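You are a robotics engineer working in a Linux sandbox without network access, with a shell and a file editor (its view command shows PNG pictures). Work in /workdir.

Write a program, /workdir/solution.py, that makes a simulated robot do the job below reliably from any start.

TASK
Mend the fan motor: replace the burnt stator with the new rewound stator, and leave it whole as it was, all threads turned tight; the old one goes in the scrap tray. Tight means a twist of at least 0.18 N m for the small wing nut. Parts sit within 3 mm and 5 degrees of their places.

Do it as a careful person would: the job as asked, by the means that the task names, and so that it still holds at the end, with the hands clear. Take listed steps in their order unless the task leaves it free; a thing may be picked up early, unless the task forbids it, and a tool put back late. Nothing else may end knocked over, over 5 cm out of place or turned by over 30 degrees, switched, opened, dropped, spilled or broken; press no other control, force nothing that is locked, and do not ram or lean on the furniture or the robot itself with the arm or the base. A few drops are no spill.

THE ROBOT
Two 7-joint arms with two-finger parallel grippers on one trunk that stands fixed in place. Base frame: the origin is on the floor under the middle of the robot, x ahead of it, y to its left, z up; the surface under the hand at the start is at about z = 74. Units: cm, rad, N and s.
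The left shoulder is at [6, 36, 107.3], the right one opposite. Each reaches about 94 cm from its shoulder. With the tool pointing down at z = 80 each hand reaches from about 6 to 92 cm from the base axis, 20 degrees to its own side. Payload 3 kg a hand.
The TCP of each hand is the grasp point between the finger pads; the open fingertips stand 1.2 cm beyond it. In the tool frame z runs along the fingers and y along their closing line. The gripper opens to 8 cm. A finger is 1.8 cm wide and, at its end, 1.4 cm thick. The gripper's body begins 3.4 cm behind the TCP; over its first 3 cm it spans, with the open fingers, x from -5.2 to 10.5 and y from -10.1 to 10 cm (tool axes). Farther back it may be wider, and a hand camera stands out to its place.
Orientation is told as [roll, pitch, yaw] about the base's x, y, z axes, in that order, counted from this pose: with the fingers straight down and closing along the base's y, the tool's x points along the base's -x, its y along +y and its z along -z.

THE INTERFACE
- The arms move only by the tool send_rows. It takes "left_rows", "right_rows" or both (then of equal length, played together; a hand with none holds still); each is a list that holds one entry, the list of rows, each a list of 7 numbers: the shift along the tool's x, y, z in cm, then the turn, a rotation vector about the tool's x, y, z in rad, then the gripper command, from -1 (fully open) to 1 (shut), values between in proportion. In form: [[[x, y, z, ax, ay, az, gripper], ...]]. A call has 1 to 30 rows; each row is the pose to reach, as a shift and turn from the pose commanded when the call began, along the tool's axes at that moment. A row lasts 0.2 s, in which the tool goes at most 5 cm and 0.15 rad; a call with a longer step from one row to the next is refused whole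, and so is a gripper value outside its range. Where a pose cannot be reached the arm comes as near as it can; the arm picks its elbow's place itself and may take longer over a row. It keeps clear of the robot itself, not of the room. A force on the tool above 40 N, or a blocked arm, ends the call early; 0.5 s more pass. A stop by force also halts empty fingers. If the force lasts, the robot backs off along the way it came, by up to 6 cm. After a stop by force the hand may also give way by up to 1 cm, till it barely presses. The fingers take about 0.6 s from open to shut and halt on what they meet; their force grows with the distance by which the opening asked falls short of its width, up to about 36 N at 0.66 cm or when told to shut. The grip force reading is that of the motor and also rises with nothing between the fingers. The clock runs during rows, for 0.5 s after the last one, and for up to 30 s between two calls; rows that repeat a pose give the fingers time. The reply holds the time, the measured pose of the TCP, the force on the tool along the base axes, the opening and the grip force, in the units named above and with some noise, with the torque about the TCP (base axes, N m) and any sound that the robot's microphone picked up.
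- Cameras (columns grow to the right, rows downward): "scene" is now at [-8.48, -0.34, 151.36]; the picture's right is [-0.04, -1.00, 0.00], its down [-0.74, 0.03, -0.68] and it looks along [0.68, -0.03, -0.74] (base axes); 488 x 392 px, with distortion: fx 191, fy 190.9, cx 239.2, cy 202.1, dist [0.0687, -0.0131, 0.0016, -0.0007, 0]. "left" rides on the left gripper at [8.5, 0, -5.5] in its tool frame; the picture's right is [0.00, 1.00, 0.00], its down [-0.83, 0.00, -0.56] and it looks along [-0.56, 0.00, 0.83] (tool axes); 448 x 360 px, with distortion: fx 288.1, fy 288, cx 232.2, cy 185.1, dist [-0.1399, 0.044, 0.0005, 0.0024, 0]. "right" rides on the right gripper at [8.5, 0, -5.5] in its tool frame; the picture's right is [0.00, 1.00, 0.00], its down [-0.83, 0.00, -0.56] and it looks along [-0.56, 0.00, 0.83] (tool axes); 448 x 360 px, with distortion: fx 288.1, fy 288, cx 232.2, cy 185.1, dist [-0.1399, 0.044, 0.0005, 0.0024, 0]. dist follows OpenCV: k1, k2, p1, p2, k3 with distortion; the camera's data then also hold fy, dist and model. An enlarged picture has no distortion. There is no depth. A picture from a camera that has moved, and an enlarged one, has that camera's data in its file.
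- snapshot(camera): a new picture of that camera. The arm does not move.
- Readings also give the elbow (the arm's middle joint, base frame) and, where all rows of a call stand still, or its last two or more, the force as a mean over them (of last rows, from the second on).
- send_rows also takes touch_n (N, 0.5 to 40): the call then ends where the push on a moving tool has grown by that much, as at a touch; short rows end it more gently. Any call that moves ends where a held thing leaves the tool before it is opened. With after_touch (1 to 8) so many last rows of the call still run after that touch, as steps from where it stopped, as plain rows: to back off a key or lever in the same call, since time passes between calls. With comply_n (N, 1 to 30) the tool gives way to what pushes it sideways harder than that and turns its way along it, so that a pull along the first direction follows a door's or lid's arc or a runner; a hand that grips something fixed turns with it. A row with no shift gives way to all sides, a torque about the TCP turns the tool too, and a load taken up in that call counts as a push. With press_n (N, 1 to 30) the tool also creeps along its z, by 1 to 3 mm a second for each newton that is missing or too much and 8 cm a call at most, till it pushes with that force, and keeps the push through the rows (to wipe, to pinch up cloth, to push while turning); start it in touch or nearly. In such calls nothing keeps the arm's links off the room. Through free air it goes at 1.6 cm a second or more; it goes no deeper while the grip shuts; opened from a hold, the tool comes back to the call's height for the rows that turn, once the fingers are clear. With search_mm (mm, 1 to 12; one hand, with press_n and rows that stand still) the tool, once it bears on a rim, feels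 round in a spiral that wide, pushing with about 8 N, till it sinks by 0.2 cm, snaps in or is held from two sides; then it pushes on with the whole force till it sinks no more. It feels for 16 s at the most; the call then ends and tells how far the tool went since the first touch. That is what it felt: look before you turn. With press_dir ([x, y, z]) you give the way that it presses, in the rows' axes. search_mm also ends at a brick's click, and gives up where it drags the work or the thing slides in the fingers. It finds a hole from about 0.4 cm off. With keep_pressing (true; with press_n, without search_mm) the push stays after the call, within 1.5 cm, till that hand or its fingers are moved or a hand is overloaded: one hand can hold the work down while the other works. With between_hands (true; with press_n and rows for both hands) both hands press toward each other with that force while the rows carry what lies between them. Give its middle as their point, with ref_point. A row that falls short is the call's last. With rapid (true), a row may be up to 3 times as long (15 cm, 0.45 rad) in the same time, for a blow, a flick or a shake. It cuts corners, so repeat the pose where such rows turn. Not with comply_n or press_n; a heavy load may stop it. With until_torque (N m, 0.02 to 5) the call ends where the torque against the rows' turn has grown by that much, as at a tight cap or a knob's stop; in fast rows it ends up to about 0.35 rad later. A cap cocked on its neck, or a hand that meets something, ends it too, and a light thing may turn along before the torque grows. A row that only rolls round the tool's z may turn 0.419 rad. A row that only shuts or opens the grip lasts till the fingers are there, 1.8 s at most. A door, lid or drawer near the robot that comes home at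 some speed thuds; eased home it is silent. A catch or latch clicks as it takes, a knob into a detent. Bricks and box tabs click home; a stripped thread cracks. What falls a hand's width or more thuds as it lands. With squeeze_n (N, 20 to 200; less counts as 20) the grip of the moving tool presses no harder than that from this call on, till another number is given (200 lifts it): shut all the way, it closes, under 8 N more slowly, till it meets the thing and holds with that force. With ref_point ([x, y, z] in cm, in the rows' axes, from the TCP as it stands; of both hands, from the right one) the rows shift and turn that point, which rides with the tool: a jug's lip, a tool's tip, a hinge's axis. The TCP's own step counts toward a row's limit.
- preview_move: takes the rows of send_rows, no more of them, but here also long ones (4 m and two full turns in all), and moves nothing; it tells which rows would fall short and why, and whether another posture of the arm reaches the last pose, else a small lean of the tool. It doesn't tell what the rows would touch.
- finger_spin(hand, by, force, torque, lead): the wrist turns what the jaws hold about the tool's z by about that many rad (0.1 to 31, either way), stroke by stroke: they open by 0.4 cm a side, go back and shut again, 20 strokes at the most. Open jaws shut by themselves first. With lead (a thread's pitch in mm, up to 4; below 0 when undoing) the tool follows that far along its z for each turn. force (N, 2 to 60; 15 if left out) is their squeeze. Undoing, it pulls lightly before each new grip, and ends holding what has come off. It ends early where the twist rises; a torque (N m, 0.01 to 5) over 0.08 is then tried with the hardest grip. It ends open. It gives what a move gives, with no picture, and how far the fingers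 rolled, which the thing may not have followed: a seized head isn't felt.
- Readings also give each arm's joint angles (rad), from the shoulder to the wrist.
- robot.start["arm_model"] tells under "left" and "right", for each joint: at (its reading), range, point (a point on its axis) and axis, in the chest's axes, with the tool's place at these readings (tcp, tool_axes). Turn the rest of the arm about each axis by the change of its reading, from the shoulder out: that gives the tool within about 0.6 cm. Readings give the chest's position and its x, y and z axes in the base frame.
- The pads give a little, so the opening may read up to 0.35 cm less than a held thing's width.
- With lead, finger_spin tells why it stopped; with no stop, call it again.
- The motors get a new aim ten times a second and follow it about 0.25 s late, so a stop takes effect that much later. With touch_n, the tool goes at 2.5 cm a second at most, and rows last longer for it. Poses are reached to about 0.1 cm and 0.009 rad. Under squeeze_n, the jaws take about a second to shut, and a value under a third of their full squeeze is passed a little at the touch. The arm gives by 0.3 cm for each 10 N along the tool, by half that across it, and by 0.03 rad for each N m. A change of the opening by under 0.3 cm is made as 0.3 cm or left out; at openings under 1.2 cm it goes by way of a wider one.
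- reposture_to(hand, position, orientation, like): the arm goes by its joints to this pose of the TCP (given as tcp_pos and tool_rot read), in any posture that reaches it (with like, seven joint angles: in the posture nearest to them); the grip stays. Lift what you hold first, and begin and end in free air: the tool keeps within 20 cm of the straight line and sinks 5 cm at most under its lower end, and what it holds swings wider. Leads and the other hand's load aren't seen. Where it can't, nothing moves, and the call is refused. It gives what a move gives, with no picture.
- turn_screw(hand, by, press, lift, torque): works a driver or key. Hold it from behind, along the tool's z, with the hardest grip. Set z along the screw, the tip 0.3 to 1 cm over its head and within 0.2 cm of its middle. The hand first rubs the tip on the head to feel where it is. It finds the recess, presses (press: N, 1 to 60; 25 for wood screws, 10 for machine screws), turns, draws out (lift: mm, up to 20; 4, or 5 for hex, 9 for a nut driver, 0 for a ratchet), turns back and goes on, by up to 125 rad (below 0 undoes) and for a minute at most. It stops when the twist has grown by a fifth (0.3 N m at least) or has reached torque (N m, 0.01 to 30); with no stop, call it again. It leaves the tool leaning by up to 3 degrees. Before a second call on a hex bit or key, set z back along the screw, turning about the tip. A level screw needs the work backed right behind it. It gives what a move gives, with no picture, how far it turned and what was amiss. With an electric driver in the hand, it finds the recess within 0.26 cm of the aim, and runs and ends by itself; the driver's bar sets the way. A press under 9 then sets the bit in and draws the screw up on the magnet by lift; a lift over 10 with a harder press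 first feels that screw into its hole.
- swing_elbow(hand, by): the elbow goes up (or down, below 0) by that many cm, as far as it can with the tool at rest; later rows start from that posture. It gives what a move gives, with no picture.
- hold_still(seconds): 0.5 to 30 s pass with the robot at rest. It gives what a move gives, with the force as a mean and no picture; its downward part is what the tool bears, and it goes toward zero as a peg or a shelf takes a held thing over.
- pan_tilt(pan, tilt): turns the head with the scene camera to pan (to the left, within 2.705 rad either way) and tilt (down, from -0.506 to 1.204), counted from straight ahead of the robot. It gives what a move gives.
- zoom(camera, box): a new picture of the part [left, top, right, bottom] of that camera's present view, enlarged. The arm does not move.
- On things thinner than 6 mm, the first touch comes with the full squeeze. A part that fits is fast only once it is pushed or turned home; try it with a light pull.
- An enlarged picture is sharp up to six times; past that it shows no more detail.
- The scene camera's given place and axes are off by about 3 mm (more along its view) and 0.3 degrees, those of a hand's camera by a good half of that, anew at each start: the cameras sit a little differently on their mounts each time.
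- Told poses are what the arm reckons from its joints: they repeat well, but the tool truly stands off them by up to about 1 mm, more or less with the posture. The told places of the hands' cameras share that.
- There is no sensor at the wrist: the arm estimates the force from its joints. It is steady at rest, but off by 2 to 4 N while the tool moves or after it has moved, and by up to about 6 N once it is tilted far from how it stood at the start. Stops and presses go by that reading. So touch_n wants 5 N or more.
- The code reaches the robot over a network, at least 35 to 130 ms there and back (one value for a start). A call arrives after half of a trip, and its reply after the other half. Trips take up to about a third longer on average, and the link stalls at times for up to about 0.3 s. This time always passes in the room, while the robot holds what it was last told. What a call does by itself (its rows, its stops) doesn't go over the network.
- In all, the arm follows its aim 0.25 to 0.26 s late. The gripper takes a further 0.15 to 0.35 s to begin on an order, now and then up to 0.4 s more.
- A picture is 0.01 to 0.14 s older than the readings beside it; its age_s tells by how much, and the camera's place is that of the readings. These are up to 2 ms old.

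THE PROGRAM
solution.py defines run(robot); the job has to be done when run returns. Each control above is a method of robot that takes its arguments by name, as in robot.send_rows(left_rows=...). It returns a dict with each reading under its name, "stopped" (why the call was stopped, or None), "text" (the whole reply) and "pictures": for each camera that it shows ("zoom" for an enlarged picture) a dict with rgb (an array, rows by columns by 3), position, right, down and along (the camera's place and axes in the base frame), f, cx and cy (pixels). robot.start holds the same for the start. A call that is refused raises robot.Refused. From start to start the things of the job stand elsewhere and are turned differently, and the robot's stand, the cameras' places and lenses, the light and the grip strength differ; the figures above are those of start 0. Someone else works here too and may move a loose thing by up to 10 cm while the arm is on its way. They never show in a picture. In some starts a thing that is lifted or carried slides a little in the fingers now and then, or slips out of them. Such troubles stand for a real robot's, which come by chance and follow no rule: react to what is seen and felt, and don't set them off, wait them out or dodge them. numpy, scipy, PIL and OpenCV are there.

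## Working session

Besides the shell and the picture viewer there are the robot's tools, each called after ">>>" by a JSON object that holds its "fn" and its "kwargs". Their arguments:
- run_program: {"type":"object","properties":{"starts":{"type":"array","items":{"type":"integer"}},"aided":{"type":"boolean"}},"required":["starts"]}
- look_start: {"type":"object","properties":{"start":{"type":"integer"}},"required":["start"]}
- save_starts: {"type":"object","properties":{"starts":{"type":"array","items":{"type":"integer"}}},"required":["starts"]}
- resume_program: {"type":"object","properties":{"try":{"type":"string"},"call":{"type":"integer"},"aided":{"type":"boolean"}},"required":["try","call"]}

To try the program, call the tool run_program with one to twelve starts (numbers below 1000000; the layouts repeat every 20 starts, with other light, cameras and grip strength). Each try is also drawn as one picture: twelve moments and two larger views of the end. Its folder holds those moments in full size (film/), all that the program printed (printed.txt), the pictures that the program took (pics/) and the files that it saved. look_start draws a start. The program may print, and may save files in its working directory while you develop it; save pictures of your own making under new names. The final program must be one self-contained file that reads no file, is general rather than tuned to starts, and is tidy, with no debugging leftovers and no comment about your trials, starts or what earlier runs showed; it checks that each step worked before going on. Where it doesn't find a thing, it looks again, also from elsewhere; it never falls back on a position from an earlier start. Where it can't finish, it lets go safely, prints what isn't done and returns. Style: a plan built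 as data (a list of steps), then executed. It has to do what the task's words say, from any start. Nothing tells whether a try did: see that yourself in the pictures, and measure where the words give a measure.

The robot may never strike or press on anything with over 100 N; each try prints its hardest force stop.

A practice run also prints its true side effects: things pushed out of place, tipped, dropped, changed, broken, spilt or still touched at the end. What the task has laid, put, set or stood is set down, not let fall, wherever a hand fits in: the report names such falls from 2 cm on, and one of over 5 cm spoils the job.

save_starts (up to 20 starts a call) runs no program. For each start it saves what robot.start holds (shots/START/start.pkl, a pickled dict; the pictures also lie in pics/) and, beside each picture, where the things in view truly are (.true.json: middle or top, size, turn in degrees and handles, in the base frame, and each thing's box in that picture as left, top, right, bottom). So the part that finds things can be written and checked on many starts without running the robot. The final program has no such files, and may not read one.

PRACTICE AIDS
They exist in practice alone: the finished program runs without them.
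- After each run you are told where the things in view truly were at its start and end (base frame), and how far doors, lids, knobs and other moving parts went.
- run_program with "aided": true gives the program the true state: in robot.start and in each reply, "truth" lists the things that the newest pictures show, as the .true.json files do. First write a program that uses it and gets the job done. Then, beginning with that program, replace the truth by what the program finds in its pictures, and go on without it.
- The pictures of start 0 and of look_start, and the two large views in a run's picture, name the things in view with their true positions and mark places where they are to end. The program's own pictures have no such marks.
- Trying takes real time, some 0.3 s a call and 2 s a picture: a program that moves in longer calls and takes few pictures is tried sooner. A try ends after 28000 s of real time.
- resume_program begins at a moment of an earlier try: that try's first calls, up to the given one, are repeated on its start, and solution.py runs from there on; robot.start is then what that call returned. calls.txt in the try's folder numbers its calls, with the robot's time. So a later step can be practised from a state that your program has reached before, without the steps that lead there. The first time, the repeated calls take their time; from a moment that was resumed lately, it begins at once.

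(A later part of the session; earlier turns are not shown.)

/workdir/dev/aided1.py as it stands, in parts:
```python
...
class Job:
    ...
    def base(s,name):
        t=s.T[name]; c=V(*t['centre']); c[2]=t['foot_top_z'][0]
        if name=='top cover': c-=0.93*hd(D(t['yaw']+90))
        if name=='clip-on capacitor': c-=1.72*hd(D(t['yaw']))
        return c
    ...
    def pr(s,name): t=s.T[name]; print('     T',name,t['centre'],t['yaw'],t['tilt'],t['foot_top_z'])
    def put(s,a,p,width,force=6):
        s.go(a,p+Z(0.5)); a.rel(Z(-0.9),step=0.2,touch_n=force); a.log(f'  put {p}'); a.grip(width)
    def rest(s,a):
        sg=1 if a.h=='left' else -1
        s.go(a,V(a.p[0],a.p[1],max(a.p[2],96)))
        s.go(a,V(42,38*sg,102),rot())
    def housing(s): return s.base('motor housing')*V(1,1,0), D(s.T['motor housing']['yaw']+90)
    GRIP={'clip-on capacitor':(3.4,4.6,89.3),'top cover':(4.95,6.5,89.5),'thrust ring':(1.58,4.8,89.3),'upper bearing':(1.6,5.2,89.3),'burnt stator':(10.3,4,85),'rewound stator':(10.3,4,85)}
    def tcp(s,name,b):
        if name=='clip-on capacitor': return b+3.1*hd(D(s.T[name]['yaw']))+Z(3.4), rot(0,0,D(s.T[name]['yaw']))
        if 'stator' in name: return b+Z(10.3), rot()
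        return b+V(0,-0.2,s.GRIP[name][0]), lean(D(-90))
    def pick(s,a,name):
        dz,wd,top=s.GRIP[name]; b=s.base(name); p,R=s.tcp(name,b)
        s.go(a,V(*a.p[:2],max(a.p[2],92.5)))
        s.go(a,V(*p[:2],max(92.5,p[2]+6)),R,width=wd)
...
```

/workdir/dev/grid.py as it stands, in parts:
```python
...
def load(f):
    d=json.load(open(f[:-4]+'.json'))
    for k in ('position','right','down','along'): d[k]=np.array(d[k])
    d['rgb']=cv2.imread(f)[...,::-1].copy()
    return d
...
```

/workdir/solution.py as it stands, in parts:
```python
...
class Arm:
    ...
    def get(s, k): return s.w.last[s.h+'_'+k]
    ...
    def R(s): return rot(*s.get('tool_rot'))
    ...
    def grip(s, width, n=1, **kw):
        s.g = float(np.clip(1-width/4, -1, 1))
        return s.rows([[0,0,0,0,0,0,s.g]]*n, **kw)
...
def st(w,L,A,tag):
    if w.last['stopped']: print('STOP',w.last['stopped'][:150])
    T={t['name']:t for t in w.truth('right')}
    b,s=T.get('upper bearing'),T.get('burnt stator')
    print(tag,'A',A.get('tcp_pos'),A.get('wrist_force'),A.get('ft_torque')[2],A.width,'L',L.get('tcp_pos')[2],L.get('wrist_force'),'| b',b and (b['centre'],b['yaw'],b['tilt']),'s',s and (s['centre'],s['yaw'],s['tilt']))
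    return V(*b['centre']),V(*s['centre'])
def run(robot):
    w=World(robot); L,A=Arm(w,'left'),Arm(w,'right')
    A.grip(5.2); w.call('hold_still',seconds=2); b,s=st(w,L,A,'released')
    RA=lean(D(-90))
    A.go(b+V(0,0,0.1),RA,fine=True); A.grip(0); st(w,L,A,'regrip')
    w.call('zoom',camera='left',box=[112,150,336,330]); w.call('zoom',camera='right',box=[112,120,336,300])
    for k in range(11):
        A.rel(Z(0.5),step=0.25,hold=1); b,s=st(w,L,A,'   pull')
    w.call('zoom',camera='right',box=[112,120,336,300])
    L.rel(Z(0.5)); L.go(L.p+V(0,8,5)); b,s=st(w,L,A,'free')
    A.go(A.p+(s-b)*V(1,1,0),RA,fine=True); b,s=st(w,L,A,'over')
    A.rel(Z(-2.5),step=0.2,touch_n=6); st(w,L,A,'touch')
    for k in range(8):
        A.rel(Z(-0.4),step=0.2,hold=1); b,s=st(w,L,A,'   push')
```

View /workdir/m.png

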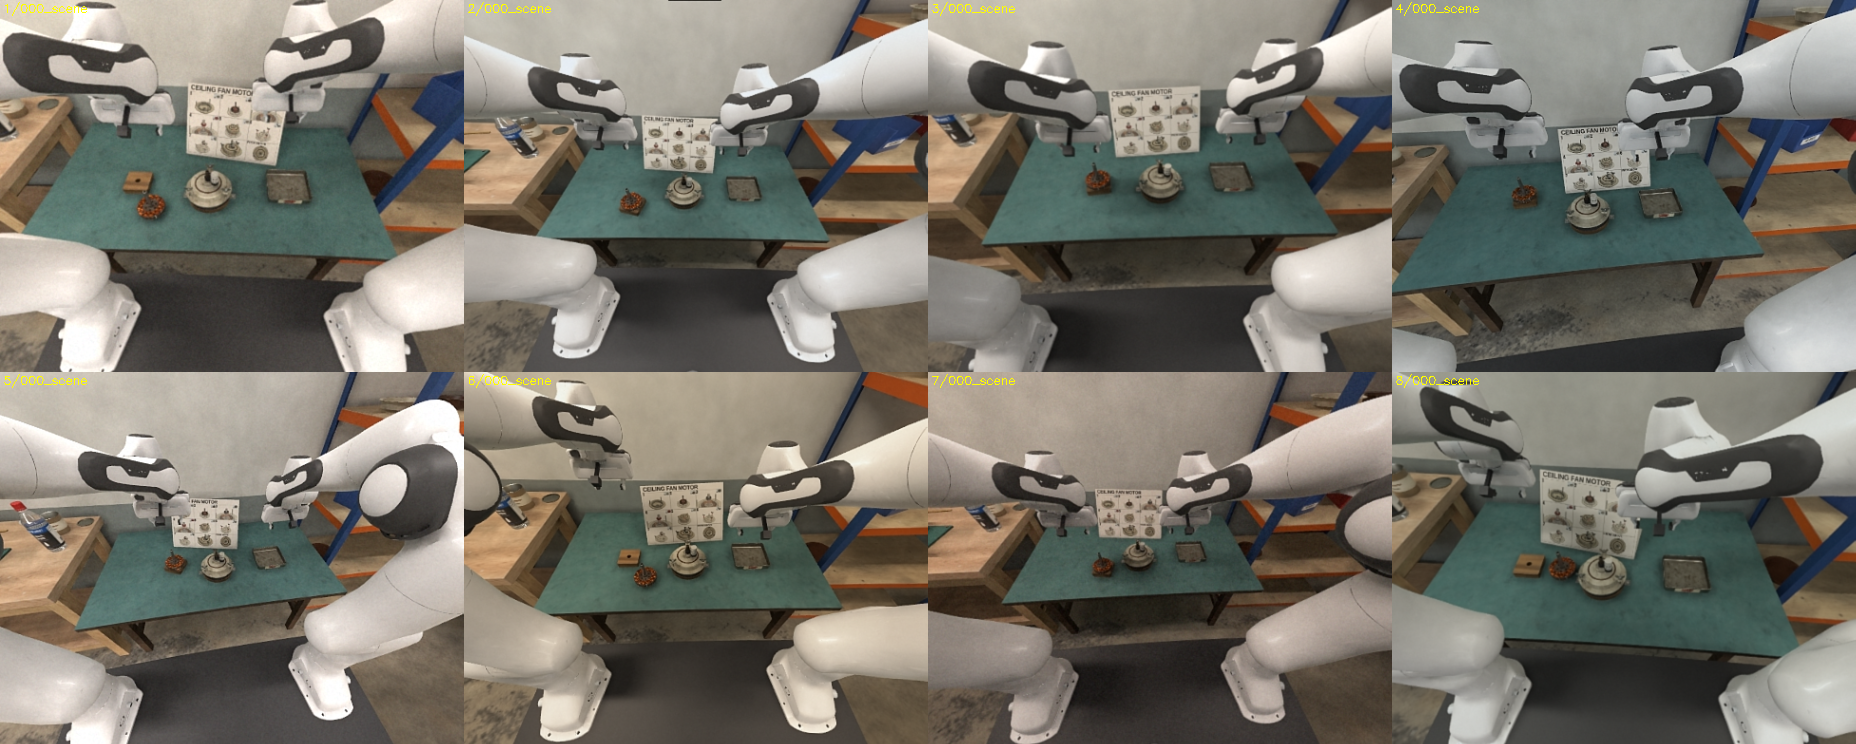

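```bash
mkdir -p /workdir/src && cd /workdir/src && cat > a_core.py <<'EOF'
"""Mend the fan motor: strip it, swap the burnt stator for the rewound one, and build it up again.

Lengths are in cm and angles in rad. Poses are in the robot's base frame unless said otherwise.
"""
import cv2
import numpy as np
from scipy.spatial.transform import Rotation

DEG = np.pi / 180
FINGERS_DOWN = np.diag([-1.0, 1.0, -1.0])


class Trouble(Exception):
    """A step did not work out and may be tried again."""


# ---------------------------------------------------------------- geometry

def vec(*values):
    return np.array(values, float)


def up(height):
    return vec(0, 0, height)


def level(point):
    return point * vec(1, 1, 0)


def toward(angle):
    return vec(np.cos(angle), np.sin(angle), 0)


def wrap(angle, middle=0.0, period=2 * np.pi):
    """The angle, shifted by whole periods to lie nearest to middle."""
    return (angle - middle + period / 2) % period + middle - period / 2


def spin(rotvec):
    return Rotation.from_rotvec(rotvec).as_matrix()


def rotvec(matrix):
    return Rotation.from_matrix(matrix).as_rotvec()


def norm(vector):
    return np.linalg.norm(vector, axis=-1)


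class Pose:
    def __init__(self, p=(0, 0, 0), R=np.eye(3)):
        self.p, self.R = vec(*p), R

    def __matmul__(self, other):
        if isinstance(other, Pose):
            return Pose(self @ other.p, self.R @ other.R)
        return other @ self.R.T + self.p

    def inv(self):
        return Pose(-self.R.T @ self.p, self.R.T)

    def moved(self, shift):
        return Pose(self.p + shift, self.R)

    def turned(self, angle, pivot=None):
        """Turned about the vertical through the pivot."""
        pivot = self.p if pivot is None else pivot
        return Pose(pivot + spin(up(angle)) @ (self.p - pivot), spin(up(angle)) @ self.R)

    def blend(self, other, share):
        return Pose(self.p + share * (other.p - self.p), spin(share * rotvec(other.R @ self.R.T)) @ self.R)

    def gap(self, other):
        return norm(other.p - self.p), norm(rotvec(other.R @ self.R.T))

    @property
    def yaw(self):
        return np.arctan2(-self.R[0, 1], self.R[1, 1])

    @property
    def tilt(self):
        return np.arccos(np.clip(self.R[2, 2], -1, 1))


def upright(p, yaw=0.0):
    return Pose(p, spin(up(yaw)))


def hand_pose(p, yaw=0.0, lean=0.0):
    """A tool pose with a level closing line. A lean above 0 brings the camera over the fingertips."""
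    return Pose(p, spin(up(yaw)) @ FINGERS_DOWN @ spin((0, lean, 0)))


def box_points(low, high, spacing=0.5):
    """Points on the faces of a box."""
    axes = [np.linspace(a, b, int(abs(b - a) / spacing) + 2) for a, b in zip(low, high)]
    points = np.stack(np.meshgrid(*axes), -1).reshape(-1, 3)
    return points[(np.isclose(points, low) | np.isclose(points, high)).any(1)]


# ---------------------------------------------------------------- the arms

HAND_BODY = np.vstack([
    box_points((-1.9, -10.1, -5.0), (1.9, 10.1, -3.4)),
    box_points((-2.4, -10.3, -7.5), (2.4, 10.3, -5.0)),
    box_points((-3.2, -10.4, -12.0), (3.2, 10.4, -7.5), 1.0),
    box_points((-5.2, -1.8, -8.2), (-2.0, 1.8, -4.5)),
    box_points((7.2, -1.8, -8.2), (10.5, 1.8, -4.8)),
    box_points((2.0, -1.0, -9.5), (7.2, 1.0, -6.5)),
    box_points((-4.4, -4.4, -24.0), (4.4, 4.4, -10.7), 1.0)])
FINGER = np.vstack([box_points((-0.9, 0, -0.6), (0.9, 1.4, 0.3)), box_points((-1.0, 0.3, -3.4), (1.0, 2.4, -1.2))])


def hand_points(opening):
    """The hand's surface in the tool frame, without the very tips, which are meant to come close."""
    finger = FINGER + (0, opening / 2, 0)
    return np.vstack([HAND_BODY, finger, finger * (1, -1, 1)])


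class Link:
    """The robot, with its newest readings."""

    def __init__(self, robot):
        self.robot, self.readings = robot, robot.start

    def call(self, name, **arguments):
        try:
            reply = getattr(self.robot, name)(**arguments)
        except self.robot.Refused as refusal:
            raise Trouble(f'{name} was refused: {refusal}')
        if 'left_tcp_pos' in reply:
            self.readings = reply
        return reply


class Arm:
    def __init__(self, link, side):
        self.link, self.side = link, side
        self.sign = 1 if side == 'left' else -1
        self.shoulder = vec(6, 36 * self.sign, 107.3)
        self.home = hand_pose((40, 40 * self.sign, 104))
        self.opening = 8.0
        self.load = None
        self.hold = None

    def read(self, name):
        return self.link.readings[f'{self.side}_{name}']

    @property
    def pose(self):
        return Pose(self.read('tcp_pos'), Rotation.from_euler('xyz', self.read('tool_rot')).as_matrix() @ FINGERS_DOWN)

    @property
    def width(self):
        return self.read('grip_width')

    @property
    def force(self):
        return vec(*self.read('wrist_force'))

    def yaw_of(self, pose):
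        """The pose's yaw, counted the way round that the wrist can go."""
        return wrap(pose.yaw, -50 * DEG * self.sign)

    def route(self, start, goal, spacing=1.0, turn=5 * DEG):
        """Poses on the straight line from start to goal that keep the wrist within its range."""
        yaws = self.yaw_of(start), self.yaw_of(goal)
        first, last = start.turned(-yaws[0]), goal.turned(-yaws[1])
        far, bent = first.gap(last)
        count = int(max(far / spacing, (bent + abs(yaws[1] - yaws[0])) / turn)) + 1
        return [first.blend(last, s).turned(yaws[0] + s * (yaws[1] - yaws[0])) for s in np.linspace(0, 1, count + 1)]

    def rows(self, poses):
        here = self.pose.inv()
        command = float(np.clip(1 - self.opening / 4, -1, 1))
        steps = [here @ pose for pose in poses]
        return {f'{self.side}_rows': [[[*map(float, step.p), *map(float, rotvec(step.R)), command] for step in steps]]}

    def reaches(self, goals):
        """Whether the arm can go through these poses, one after the other."""
        poses = [self.pose]
        for goal in goals:
            poses += self.route(poses[-1], goal, 40, 70 * DEG)[1:]
        return 'every row is in reach' in self.link.call('preview_move', **self.rows(poses[1:31]))['text']

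    def send(self, poses, **options):
        """One call of send_rows. Tells whether it ended at the touch or twist that was asked for."""
        stop = self.link.call('send_rows', **self.rows(poses), **options)['stopped']
        if self.load and abs(self.width - self.load.shape.grip_width) > 0.45:
            raise Trouble(f'the {self.load.name} left the fingers')
        if stop and not ('as was asked' in stop or 'search_mm' in options or 'until_torque' in options):
            raise Trouble(f'the {self.side} arm stopped: {stop[:100]}')
        return bool(stop)

    def follow(self, poses, step=4.0, turn=0.13, **options):
        """Goes through the poses, in rows no longer than step. Tells whether a touch ended it."""
        rows, last = [], self.pose
        for pose in poses:
            far, bent = last.gap(pose)
            count = int(max(far / step, bent / turn)) + 1
            rows += [last.blend(pose, (k + 1) / count) for k in range(count)]
            last = pose
        for first in range(0, len(rows), 30):
            if self.send(rows[first:first + 30], **options):
                return True
            far, bent = self.pose.gap(rows[first:first + 30][-1])
            if far > 1.2 or bent > 4 * DEG:
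                raise Trouble(f'the {self.side} arm fell short by {far:.1f} cm and {bent / DEG:.0f} degrees')
        return False

    def go(self, pose, step=4.0, **options):
        return self.follow([pose], step, **options)

    def shift(self, by, step=2.0, **options):
        return self.go(self.pose.moved(by), step, **options)

    def settle(self, pose, within=0.04):
        """Works off what friction in the joints has left of a move."""
        for _ in range(4):
            far, bent = self.pose.gap(pose)
            if far < within and bent < 0.3 * DEG:
                return
            self.go(pose, 1.0)

    def set_fingers(self, opening):
        self.opening = opening
        self.send([self.pose])

    def press(self, newtons, rows=6, **options):
        """Pushes straight down with that force."""
        down = [float(x) for x in self.pose.R.T @ up(-1)]
        self.send([self.pose] * rows, press_n=newtons, press_dir=down, **options)


EOF
cat > b_shapes.py <<'EOF'
# ---------------------------------------------------------------- the things

STUD_ANGLES = (0.0, 120 * DEG, 240 * DEG)
STUD_RADIUS = 8.0
STUD_TOP = 9.8
SHAFT_TOP = 11.7
CORE_TOP = 3.5
CAN = vec(3.1, 0, 0)
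NUT_SEAT, NUT_FREE, PITCH = 8.5, 9.1, 0.1
LEAN = 45 * DEG


class Shape:
    def __init__(self, columns, size, grip=None, grip_width=0.0, opening=0.0, grip_yaws=None, lean=0.0, seat=0.0, entry=0.0):
        self.columns, self.size, self.grip, self.grip_width, self.opening = columns, size, grip, grip_width, opening
        self.grip_yaws, self.lean, self.seat, self.entry = grip_yaws, lean, seat, entry


def studs(radius, top):
    return [(*(STUD_RADIUS * toward(angle))[:2], radius, top) for angle in STUD_ANGLES]


SHAPES = {
    'housing': Shape([(0, 0, 9.0, 5.2), (0, 0, 6.9, 6.6), (0, 11, 2.2, 2.5), (0, -11, 2.2, 2.5), *studs(0.3, STUD_TOP)], 10.0),
    'stator': Shape([(0, 0, 5.2, CORE_TOP), (0, 0, 0.75, SHAFT_TOP)], 7.5, vec(0, 0, 10.2), 1.5, 4.0, seat=3.0, entry=6.8),
    'bearing': Shape([(0, 0, 1.75, 1.1)], 2.4, vec(0, 0, 1.58), 3.4, 5.2, lean=LEAN, seat=7.2, entry=14.7),
    'ring': Shape([(0, 0, 1.5, 0.7)], 2.2, vec(0, 0, 1.58), 2.9, 4.8, lean=LEAN, seat=8.3, entry=14.7),
    'cover': Shape([(0, 0, 7.2, 3.5), (0, 0, 2.3, 5.0), *studs(1.0, 3.3)], 9.5, vec(0, 0, 4.95), 4.55, 6.5, lean=LEAN, seat=5.2, entry=11.2),
    'capacitor': Shape([(0, 0, 1.2, 1.3), (3.1, 0, 1.45, 5.2)], 4.5, CAN + up(3.4), 2.7, 4.6, (0.0,), seat=10.2, entry=14.7),
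    'nut': Shape([(0, 0, 1.7, 1.8)], 2.3, vec(0, 0, 2.0), 3.3, 4.6, (90 * DEG, -90 * DEG), seat=NUT_FREE, entry=STUD_TOP),
    'tray': Shape([(x, y, 2.0, 3.0) for x in np.arange(-6, 7, 2) for y in np.arange(-6.5, 7, 1.85) if max(abs(x), abs(y)) > 5.9], 13.0),
    'block': Shape([(x, y, 2.5, 2.6) for x in (-3, 0, 3) for y in (-3, 0, 3)], 8.0),
    'leaflet': Shape([(x + 1.5, y, 1.5, min(2 * x + 1.5, 26.5)) for x in range(18) for y in range(-20, 21)], 25.0),
}


class Thing:
    def __init__(self, name, kind, pose, mounted=False):
        self.name, self.kind, self.shape, self.pose, self.mounted = name, kind, SHAPES[kind], pose, mounted

    def underside(self):
        """Points all over the thing's footprint, in its own frame."""
        turn = np.array([toward(a) for a in np.arange(0, 2 * np.pi, 0.15)])
        return np.vstack([(x, y, 0) + r * turn for x, y, radius, _ in self.shape.columns for r in np.arange(radius, 0, -0.6)])


class Terrain:
    """The heights of everything on the bench, each thing grown sideways by a margin."""
    CELL, LOW, CELLS = 0.2, vec(-10, -100), (650, 1000)

    def __init__(self, things, table, margin):
        self.height = np.full(self.CELLS, table, np.float32)
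        columns = [(thing.pose @ vec(x, y, top), radius) for thing in things for x, y, radius, top in thing.shape.columns]
        for top, radius in sorted(columns, key=lambda column: column[0][2]):
            row, column = np.round((top[:2] - self.LOW) / self.CELL).astype(int)
            cv2.circle(self.height, (int(column), int(row)), round((radius + margin) / self.CELL), float(max(top[2], table)), -1)

    def overlap(self, points):
        """How far the points would have to rise to be above it all."""
        cells = np.clip(np.round((points[:, :2] - self.LOW) / self.CELL).astype(int), 0, np.array(self.CELLS) - 1)
        return float((self.height[cells[:, 0], cells[:, 1]] - points[:, 2]).max())


EOF
cat > d_job.py <<'EOF'
# ---------------------------------------------------------------- the work

MARGINS = (2.0, 1.2, 0.6, 0.25)


class Job:
    def __init__(self, robot):
        self.link = Link(robot)
        self.arms = [Arm(self.link, 'left'), Arm(self.link, 'right')]
        self.eyes = Eyes(self.link, self.arms)
        self.things = {}
        self.places = {}
        self.table = 74.0
        self.loose = set()

    # ---- where things are

    @property
    def housing(self):
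        return self.things['housing']

    def terrain(self, margin, without=()):
        loads = [arm.load for arm in self.arms]
        return Terrain([t for t in self.things.values() if t not in without and t not in loads], self.table, margin)

    def place_of(self, thing):
        """Where the thing belongs in the motor."""
        return self.housing.pose @ self.places[thing.name]

    def measure(self, arm, thing, **options):
        """Finds the thing anew with that hand's camera."""
        pose = self.eyes.measure(arm, thing, list(self.things.values()), **options)
        if pose is None:
            return False
        if thing is self.housing:
            for other in self.things.values():
                if other.mounted:
                    other.pose = pose @ thing.pose.inv() @ other.pose
        thing.pose = pose
        return True

    def measure_load(self, arm):
        """Sees how the thing sits in the fingers."""
        arm.load.pose = arm.pose @ arm.hold.inv()
        if not self.measure(arm, arm.load, held=True):
            raise Trouble(f'the {arm.load.name} is not seen in the fingers')
        arm.hold = arm.load.pose.inv() @ arm.pose

    # ---- moving about

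    def other(self, arm):
        return self.arms[arm is self.arms[0]]

    def travel(self, arm, goal, opening=None):
        """Goes to the goal, no higher over the things than it has to."""
        if goal is not arm.home:
            self.rest(self.other(arm))
        points = hand_points(max(arm.width, opening or 0))
        if arm.load:
            points = np.vstack([points, arm.hold.inv() @ arm.load.underside()])
        terrain = self.terrain(1.2)
        route = arm.route(arm.pose, goal)
        need = np.array([pose.p[2] + terrain.overlap(pose @ points) + 1.2 for pose in route])
        apart = abs(np.arange(len(route))[:, None] - np.arange(len(route)))
        heights = (need - 0.8 * np.maximum(apart - 4, 0)).max(1)
        route = [pose.moved(up(max(height - pose.p[2], 0))) for pose, height in zip(route, heights)]
        if route[0].p[2] > arm.pose.p[2] + 0.3:
            arm.go(route[0], 2.5)
        if opening is not None:
            arm.opening = opening
        arm.follow(route[2:-1:2] + route[-1:], 3.5)
        if route[-1].p[2] > goal.p[2] + 0.1:
            arm.go(goal, 1.5)

    def rest(self, arm):
        far, bent = arm.pose.gap(arm.home)
        if far > 3 or bent > 0.2:
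            self.travel(arm, arm.home)

    def effort(self, arm, pose):
        """How awkward the pose is for the arm, or None if it is not worth asking for."""
        leaning = pose.R[2, 2] > -0.87 and pose.R[2, 0] > 0
        yaw = arm.yaw_of(pose) * arm.sign / DEG
        awkward = abs(yaw - 90) / 45 if leaning else abs(yaw + 30) / 135
        stretch = norm(level(pose.p - arm.shoulder))
        if awkward > 1.01 or stretch > 80 or pose.p[1] * arm.sign < -28:
            return None
        return awkward ** 2 + stretch / 30

    def grips(self, thing):
        """Ways to hold the thing: tool poses in its own frame."""
        shape = thing.shape
        yaws = shape.grip_yaws or np.arange(0, 360, 10) * DEG - thing.pose.yaw
        return [hand_pose(shape.grip, yaw, shape.lean) for yaw in yaws]

    def choose(self, thing, targets, ways=None):
        """An arm, a hold and one of the targets, with room for the hand at both ends."""
        hand = hand_points(thing.shape.opening)
        body = thing.underside()
        ways = ways or [(arm, hold) for arm in self.arms for hold in self.grips(thing)]
        for margin in MARGINS:
            terrain, options = self.terrain(margin, [thing]), []
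            for arm, hold in ways:
                source = thing.pose @ hold
                effort = 0 if arm.load else self.effort(arm, source)
                if effort is None or (not arm.load and terrain.overlap(source @ hand) > -0.2):
                    continue
                for cost, target in targets:
                    more = self.effort(arm, target @ hold)
                    if more is not None:
                        options.append((effort + more + cost, arm, hold, target))
            asked = 0
            for _, arm, hold, target in sorted(options, key=lambda option: option[0]):
                if terrain.overlap(target @ hold @ hand) > -0.2:
                    continue
                if target.p[2] < self.table + 0.2 and terrain.overlap(target @ body) > 0.3:
                    continue
                source, goal = thing.pose @ hold, target @ hold
                if arm.reaches([source.moved(up(8)), source, source.moved(up(8)), goal.moved(up(8)), goal]):
                    return arm, hold, target
                asked += 1
                if asked > 6:
                    break
        raise Trouble(f'no hand has room to move the {thing.name}')

    def spots(self, thing):
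        """Places on the mat before the motor, with their costs."""
        middle, spots = self.housing.pose.p, []
        radius = max(np.hypot(x, y) + r for x, y, r, _ in thing.shape.columns)
        for x in np.arange(-21, -12.5, 2):
            for y in np.arange(-40, 41, 2.5):
                point = vec(middle[0] + x, middle[1] + y, self.table)
                if self.eyes.on_bench(point, radius + (0.5 if radius > 6 else 4)):
                    cost = norm(level(point - thing.pose.p)) / 15
                    spots += [(cost + abs(turn) / 3, upright(point, thing.pose.yaw + turn)) for turn in np.arange(-90, 91, 30) * DEG]
        return spots

    def seats(self, thing):
        """The thing's place in the motor, in each of the turns that it may have there."""
        place = self.place_of(thing)
        turns = [0.0] if thing.kind in ('cover', 'capacitor') else np.arange(-180, 180, 15) * DEG
        return [(0.0, place.turned(turn)) for turn in turns]

    # ---- taking and setting down

    def find(self, thing):
        """Looks for a thing that is not where it was."""
        if not self.eyes.search(self, thing):
            raise Trouble(f'the {thing.name} is not to be seen')

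    def look_down_on(self, arm, thing, hold):
        """Hovers over the hold and measures the thing from there."""
        before = thing.pose
        self.travel(arm, (thing.pose @ hold).moved(up(self.hover(thing))), thing.shape.opening)
        if not self.measure(arm, thing):
            self.find(thing)
        far, bent = before.gap(thing.pose)
        return far < 1.2 and abs(thing.pose.tilt - before.tilt) < 6 * DEG and (bent < 15 * DEG or not thing.shape.grip_yaws)

    def hover(self, thing):
        if thing.mounted and thing.shape.lean:
            return self.housing.pose.p[2] + 18.5 - thing.pose.p[2] - thing.shape.grip[2]
        return {'nut': 4.5, 'cover': 9.0}.get(thing.kind, 6.5)

    def approach(self, thing, targets):
        """Brings a hand over the thing, ready to take it to one of the targets."""
        for _ in range(4):
            arm, hold, target = self.choose(thing, targets(thing))
            if self.look_down_on(arm, thing, hold):
                return arm, hold, target
        raise Trouble(f'the {thing.name} is not where it was seen')

    def grasp(self, arm, thing, hold):
        pose = thing.pose @ hold
        if thing.pose.tilt < 6 * DEG:
            pose = hand_pose(pose.p, pose.yaw, thing.shape.lean)
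        arm.go(pose.moved(up(2.2)), 1.5)
        if arm.go(pose.moved(up(0.25)), 0.5, touch_n=12):
            raise Trouble(f'the fingers met something at the {thing.name}')
        arm.settle(pose, 0.07)
        arm.set_fingers(0)
        if abs(arm.width - thing.shape.grip_width) > 0.3:
            raise Trouble(f'the fingers missed the {thing.name}')
        arm.load, arm.hold = thing, thing.pose.inv() @ arm.pose

    def lift(self, arm):
        """Draws the load straight up, off whatever it sits on."""
        thing = arm.load
        clear = self.housing.pose.p[2] + thing.shape.entry + 0.8 - thing.pose.p[2] if thing.mounted else 3.0
        start = arm.pose
        arm.go(start.moved(up(0.8)), 0.3)
        arm.go(start.moved(up(max(clear, 1.5))), 1.2)
        thing.mounted = False
        self.measure_load(arm)

    def release(self, arm):
        thing, opening = arm.load, arm.load.shape.opening
        thing.pose, arm.load = arm.pose @ arm.hold.inv(), None
        arm.set_fingers(opening)
        arm.shift(up(self.hover(thing)))
        return self.measure(arm, thing)

    def set_down(self, arm, target):
        thing = arm.load
        self.travel(arm, (target @ arm.hold).moved(up(1.5)))
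        self.measure_load(arm)
        goal = target @ arm.hold
        arm.go(goal.moved(up(0.8)), 0.7)
        touched = arm.go(goal.moved(up(-0.6)), 0.2, touch_n=6)
        if arm.pose.p[2] > goal.p[2] + 0.35 and touched:
            touched = arm.go(goal.moved(up(-0.6)), 0.2, touch_n=8)
        if arm.pose.p[2] > goal.p[2] + 0.35:
            raise Trouble(f'the {thing.name} met something above the mat')
        if not self.release(arm):
            self.find(thing)

    def lay_aside(self, arm):
        _, _, target = self.choose(arm.load, self.spots(arm.load), [(arm, arm.hold)])
        self.set_down(arm, target)

    # ---- steps of stripping the motor

    def survey(self):
        for arm in self.arms:
            self.eyes.calibrate(arm)
        self.eyes.survey(self)
        for thing in self.things.values():
            if thing.mounted:
                self.places[thing.name] = self.housing.pose.inv() @ thing.pose
        self.places['rewound stator'] = self.places['burnt stator']

    def take_off(self, name):
        thing = self.things[name]
        arm, hold, _ = self.approach(thing, self.spots)
        self.grasp(arm, thing, hold)
        self.lift(arm)
        self.lay_aside(arm)

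    def nut_hand(self, nut):
        """An arm, and the middle of the yaws in which its hand clears the shaft over that stud."""
        place = self.place_of(nut)
        outward = np.arctan2(*(place.p - self.housing.pose.p)[1::-1])
        options = []
        for arm in self.arms:
            for middle in (outward, outward + np.pi):
                poses = [hand_pose(place.p + up(2), middle + turn * DEG) for turn in (0, -65, 65)]
                efforts = [self.effort(arm, pose) for pose in poses]
                if None not in efforts:
                    options.append((efforts[0] / 4 + norm(level(place.p - arm.shoulder)) / 10, arm, middle, poses))
        for _, arm, middle, poses in sorted(options, key=lambda option: option[0]):
            if arm.reaches(poses):
                return arm, middle
        raise Trouble(f'no hand can work the {nut.name}')

    def see_nut(self, arm, nut, yaw):
        """Measures a nut on its stud, and tells how high it sits."""
        place = self.place_of(nut)
        self.travel(arm, hand_pose(place.p + up(6.2), yaw), nut.shape.opening)
        if not self.measure(arm, nut, spun=True):
            raise Trouble(f'the {nut.name} is not seen on its stud')
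        return nut.pose.p[2] - self.housing.pose.p[2]

    def crank(self, arm, nut, middle, angle):
        """Runs the nut along its thread, with the shut fingers circling the stud behind a wing."""
        way, stud = np.sign(angle), nut.pose.p
        wing = wrap(nut.pose.yaw, 0, np.pi)
        first, last = wing - way * 90 * DEG, wing + angle - way * 60 * DEG
        yaw = wrap(last, middle, np.pi)
        yaw = middle + np.clip(yaw - middle, -62 * DEG, 62 * DEG)
        circle = []
        for phase in np.linspace(first, last, int(abs(last - first) / (30 * DEG)) + 2):
            radii = np.linspace(1, 3.2, 111)
            beyond = np.maximum(radii[:, None] * abs(toward(phase - yaw))[:2] - (0.9, 1.4), 0)
            radius = radii[np.argmax(norm(beyond) >= 1.0)]
            rise = np.clip(stud[2] + PITCH * (phase - first) / (2 * np.pi) - self.housing.pose.p[2], NUT_SEAT, NUT_FREE)
            circle.append(hand_pose(level(stud) + radius * toward(phase) + up(self.housing.pose.p[2] + rise + 2.05), yaw))
        arm.opening = 0
        arm.go(circle[0].moved(up(4.5)))
        arm.go(circle[0], 1.2)
        arm.follow(circle[1:] + [circle[-1], circle[-1].moved(up(2))])
        nut.pose = upright(level(stud) + up(circle[-1].p[2] - 2.05), wing + angle)

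    def clamp_nut(self, arm, nut, yaw):
        pose = hand_pose(nut.pose.p + up(2.1), yaw)
        arm.go(pose.moved(up(4)))
        arm.go(pose.moved(up(0.3)), 1.0)
        arm.settle(pose, 0.07)
        arm.set_fingers(0)
        return arm.pose

    def unscrew(self, name):
        nut = self.things[name]
        if not nut.mounted:
            return self.take_off(name)
        arm, middle = self.nut_hand(nut)
        height = self.see_nut(arm, nut, middle - 25 * DEG)
        if name not in self.loose:
            yaw = wrap(nut.pose.yaw, middle - 19 * DEG, 90 * DEG)
            stroke = min(58 * DEG, middle + 64 * DEG - yaw)
            start = self.clamp_nut(arm, nut, yaw)
            arm.go(start.turned(stroke), turn=0.1)
            arm.set_fingers(nut.shape.opening)
            arm.shift(up(2.5))
            nut.pose = nut.pose.turned(stroke)
            self.loose.add(name)
        for _ in range(3):
            turns = np.ceil((NUT_FREE - height) / PITCH - 0.5)
            self.crank(arm, nut, middle, 2 * np.pi * max(turns, 1) + (middle + 100 * DEG - nut.pose.yaw) % np.pi)
            height = self.see_nut(arm, nut, middle + 10 * DEG)
            yaw = wrap(nut.pose.yaw + 90 * DEG, middle, np.pi)
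            if height > NUT_FREE - 0.15 and abs(yaw - middle) < 60 * DEG:
                self.grasp(arm, nut, nut.pose.inv() @ hand_pose(nut.pose @ nut.shape.grip, yaw))
                self.lift(arm)
                return self.lay_aside(arm)
        raise Trouble(f'the {name} does not come up its stud')

    def pulling_hands(self, bearing):
        """The arm and the hold that pull the bearing, and the pose in which the other holds the stator down."""
        stator, options = self.things['burnt stator'], []
        for margin in MARGINS:
            terrain = self.terrain(margin, [bearing, stator])
            for arm in self.arms:
                for aside in np.arange(-30, 31, 5) * DEG:
                    yaw = arm.sign * 90 * DEG + aside
                    pull = hand_pose(bearing.pose.p + up(1.05), yaw, LEAN)
                    push = hand_pose(stator.pose.p + up(CORE_TOP + 1.5) - 4.3 * toward(yaw), yaw, -40 * DEG)
                    poses = [(pull.turned(turn), bearing.shape.opening) for turn in (-8 * DEG, 0, 8 * DEG)]
                    poses += [(push.moved(far * (up(0.8) - toward(yaw))), 0) for far in (0, 2, 4, 7)]
                    if all(terrain.overlap(pose @ hand_points(opening)) < 0 for pose, opening in poses):
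                        options.append((abs(aside) - margin, arm, pull, push))
        for _, arm, pull, push in sorted(options, key=lambda option: option[0])[:8]:
            if arm.reaches([pull.moved(up(8)), pull]) and self.other(arm).reaches([push.moved(up(8)), push]):
                return arm, pull, push
        raise Trouble('there is no room for both hands at the bearing')

    def pull_off(self, name):
        """Twists the bearing up the shaft while the other hand holds the stator down."""
        bearing = self.things[name]
        if not bearing.mounted:
            return self.take_off(name)
        arm, pull, push = self.pulling_hands(bearing)
        helper, away = self.other(arm), up(0.8) - toward(pull.yaw)
        self.travel(helper, push.moved(12 * away + up(4)), 0)
        helper.home, home = helper.pose, helper.home
        try:
            before = bearing.pose.p
            self.look_down_on(arm, bearing, bearing.pose.inv() @ pull)
            pull, push = pull.moved(bearing.pose.p - before), push.moved(level(bearing.pose.p - before))
            arm.go(pull.moved(up(2.5)), 1.5)
            helper.follow([push.moved(4 * away + up(0.8)), push.moved(up(0.8))], 1.5)
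            helper.go(push.moved(up(-0.8)), 0.3, touch_n=6)
            self.grasp(arm, bearing, bearing.pose.inv() @ pull)
            helper.press(8)
            self.twist_up(arm, helper, bearing)
        finally:
            helper.home = home
            helper.follow([helper.pose.moved(up(0.8)), helper.pose.moved(12 * away + up(1.5))], 2.0)
        self.lay_aside(arm)

    def twist_up(self, arm, helper, bearing):
        top, yaw = self.housing.pose.p[2] + bearing.shape.entry, arm.pose.yaw
        rows = 8
        for _ in range(14):
            start = hand_pose(arm.pose.p, yaw, LEAN)
            arm.load = None
            try:
                arm.send([start.moved(up(0.11 * k)).turned(8 * DEG * np.sin(k * np.pi / 2)) for k in range(1, rows + 1)])
            except Trouble:
                helper.press(8)
            held = abs(arm.width - bearing.shape.grip_width) < 0.3
            bearing.pose = upright((arm.pose @ arm.hold.inv()).p, bearing.pose.yaw)
            if not self.measure(arm, bearing, sliding=True):
                raise Trouble('the bearing is not seen on the shaft')
            arm.hold = bearing.pose.inv() @ arm.pose
            if held and bearing.pose.p[2] > top + 0.2:
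                arm.load, bearing.mounted = bearing, False
                return
            rows = 20 if arm.hold.p[2] < 1.2 else 8
            if not held or arm.hold.p[2] > 1.55:
                arm.set_fingers(bearing.shape.opening)
                height = max(bearing.pose.p[2] + 0.7, self.place_of(bearing).p[2] + 1.05)
                arm.settle(hand_pose(level(bearing.pose.p) + up(height), yaw, LEAN), 0.1)
                arm.set_fingers(0)
                arm.hold = bearing.pose.inv() @ arm.pose
        raise Trouble('the bearing does not come off')

    def scrap(self, name):
        stator, tray = self.things[name], self.things['tray']

        def in_tray(_):
            return [(0.0, upright(tray.pose.p + up(0.4), turn * DEG)) for turn in range(0, 360, 15)]

        arm, hold, target = self.choose(stator, in_tray(stator))
        self.travel(arm, (target @ hold).moved(up(11)))
        if not self.measure(arm, tray):
            self.find(tray)
        arm, hold, target = self.approach(stator, in_tray)
        self.grasp(arm, stator, hold)
        self.lift(arm)
        self.set_down(arm, target)
        if not self.measure(arm, tray) or norm(level(stator.pose.p - tray.pose.p)) > 4.5:
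            raise Trouble('the burnt stator is not in the tray')

    # ---- steps of building it up

    def see_seat(self, arm, thing, pose):
        """Measures the housing and the shaft with the hand turned as it will be for fitting the thing."""
        self.travel(arm, Pose(level(pose.p) + up(self.housing.pose.p[2] + 21), pose.R))
        if not self.measure(arm, self.housing):
            raise Trouble('the housing is not seen')
        if thing.kind not in ('stator', 'nut') and not self.measure(arm, self.things['rewound stator']):
            raise Trouble('the shaft is not seen')

    def seat_of(self, thing, yaw):
        """The thing's place as the shaft stands now."""
        place = self.place_of(thing)
        axis = place.p if thing.kind in ('stator', 'nut') else self.things['rewound stator'].pose @ up(SHAFT_TOP)
        return upright(level(axis) + up(place.p[2]), place.yaw if thing.kind in ('cover', 'capacitor') else yaw)

    def line_up(self, arm, seat, height):
        """Holds the load upright and right over its seat."""
        for _ in range(3):
            goal = Pose(level(seat.p) + up(height), seat.R) @ arm.hold
            arm.go(goal, 1.0)
            arm.settle(goal)
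            self.measure_load(arm)
            if norm(level(arm.load.pose.p - seat.p)) < 0.06 and arm.load.pose.gap(seat)[1] < 0.7 * DEG:
                return

    def lower_onto(self, arm, seat, depth):
        """Lowers the load to that height over its seat, feeling for the way in where it meets a rim."""
        for newtons in (10, 12, 16, None):
            short = (arm.pose @ arm.hold.inv()).p[2] - seat.p[2] - depth
            arm.shift(up(-short - 0.25), 0.35, touch_n=7)
            if (arm.pose @ arm.hold.inv()).p[2] < seat.p[2] + depth + 0.2:
                return
            if newtons:
                arm.press(newtons, 3, search_mm=3)
                self.measure_load(arm)
        raise Trouble(f'the {arm.load.name} does not go home')

    def bring_over_seat(self, thing):
        arm, hold, target = self.choose(thing, self.seats(thing))
        self.see_seat(arm, thing, target @ hold)
        arm, hold, target = self.approach(thing, self.seats)
        self.grasp(arm, thing, hold)
        self.lift(arm)
        seat = self.seat_of(thing, target.yaw)
        height = self.housing.pose.p[2] + thing.shape.entry + 0.5
        self.travel(arm, Pose(level(seat.p) + up(height + 0.7), seat.R) @ arm.hold)
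        self.line_up(arm, seat, height)
        thing.mounted = True
        return arm, seat

    def check_seated(self, thing):
        place = self.place_of(thing)
        if abs(thing.pose.p[2] - place.p[2]) > 0.25 or norm(level(thing.pose.p - place.p)) > 0.4:
            raise Trouble(f'the {thing.name} does not sit in its place')

    def fit(self, name):
        thing = self.things[name]
        arm, seat = self.bring_over_seat(thing)
        self.lower_onto(arm, seat, 0)
        if not self.release(arm):
            raise Trouble(f'the {name} is not seen in the motor')
        self.check_seated(thing)

    def push_on(self, name):
        """Fits the bearing, which may drag on the shaft all the way down."""
        bearing = self.things[name]
        arm, seat = self.bring_over_seat(bearing)
        top, yaw = self.housing.pose.p[2] + bearing.shape.entry, arm.pose.yaw
        arm.shift(up(-1.3), 0.25, touch_n=7)
        if (arm.pose @ arm.hold.inv()).p[2] > top - 0.25:
            arm.press(12, 3, search_mm=3)
        for _ in range(8):
            self.measure_load(arm)
            short = bearing.pose.p[2] - seat.p[2]
            if short < 0.7 or arm.hold.p[2] < 0.5 or arm.shift(up(-min(short - 0.3, 1.3)), 0.4, touch_n=28):
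                break
        bearing.pose, arm.load = arm.pose @ arm.hold.inv(), None
        if bearing.pose.p[2] > top - 0.5:
            arm.load = bearing
            raise Trouble('the bearing does not start on the shaft')
        arm.set_fingers(bearing.shape.opening)
        above = hand_pose(level(bearing.pose.p) + 0.2 * toward(yaw) + up(bearing.pose.p[2] + 3.1), yaw, LEAN)
        arm.go(above, 1.0)
        arm.set_fingers(2.0)
        home = seat.p[2] + 1.1 + 1.48
        arm.shift(up(home - 1.2 - arm.pose.p[2]), 0.3, touch_n=30)
        bearing.pose = seat.moved(up(arm.pose.p[2] - home))
        arm.shift(up(1.2))
        arm.set_fingers(bearing.shape.opening)
        arm.go(Pose(level(seat.p) + up(top + 3.8), arm.pose.R), 2.0)
        if not self.measure(arm, bearing, sliding=True):
            raise Trouble('the bearing is not seen on the shaft')
        self.check_seated(bearing)

    def screw_on(self, name):
        nut = self.things[name]
        arm, middle = self.nut_hand(nut)
        if not nut.mounted:
            self.start_nut(arm, nut, middle)
        height = self.see_nut(arm, nut, middle - 55 * DEG)
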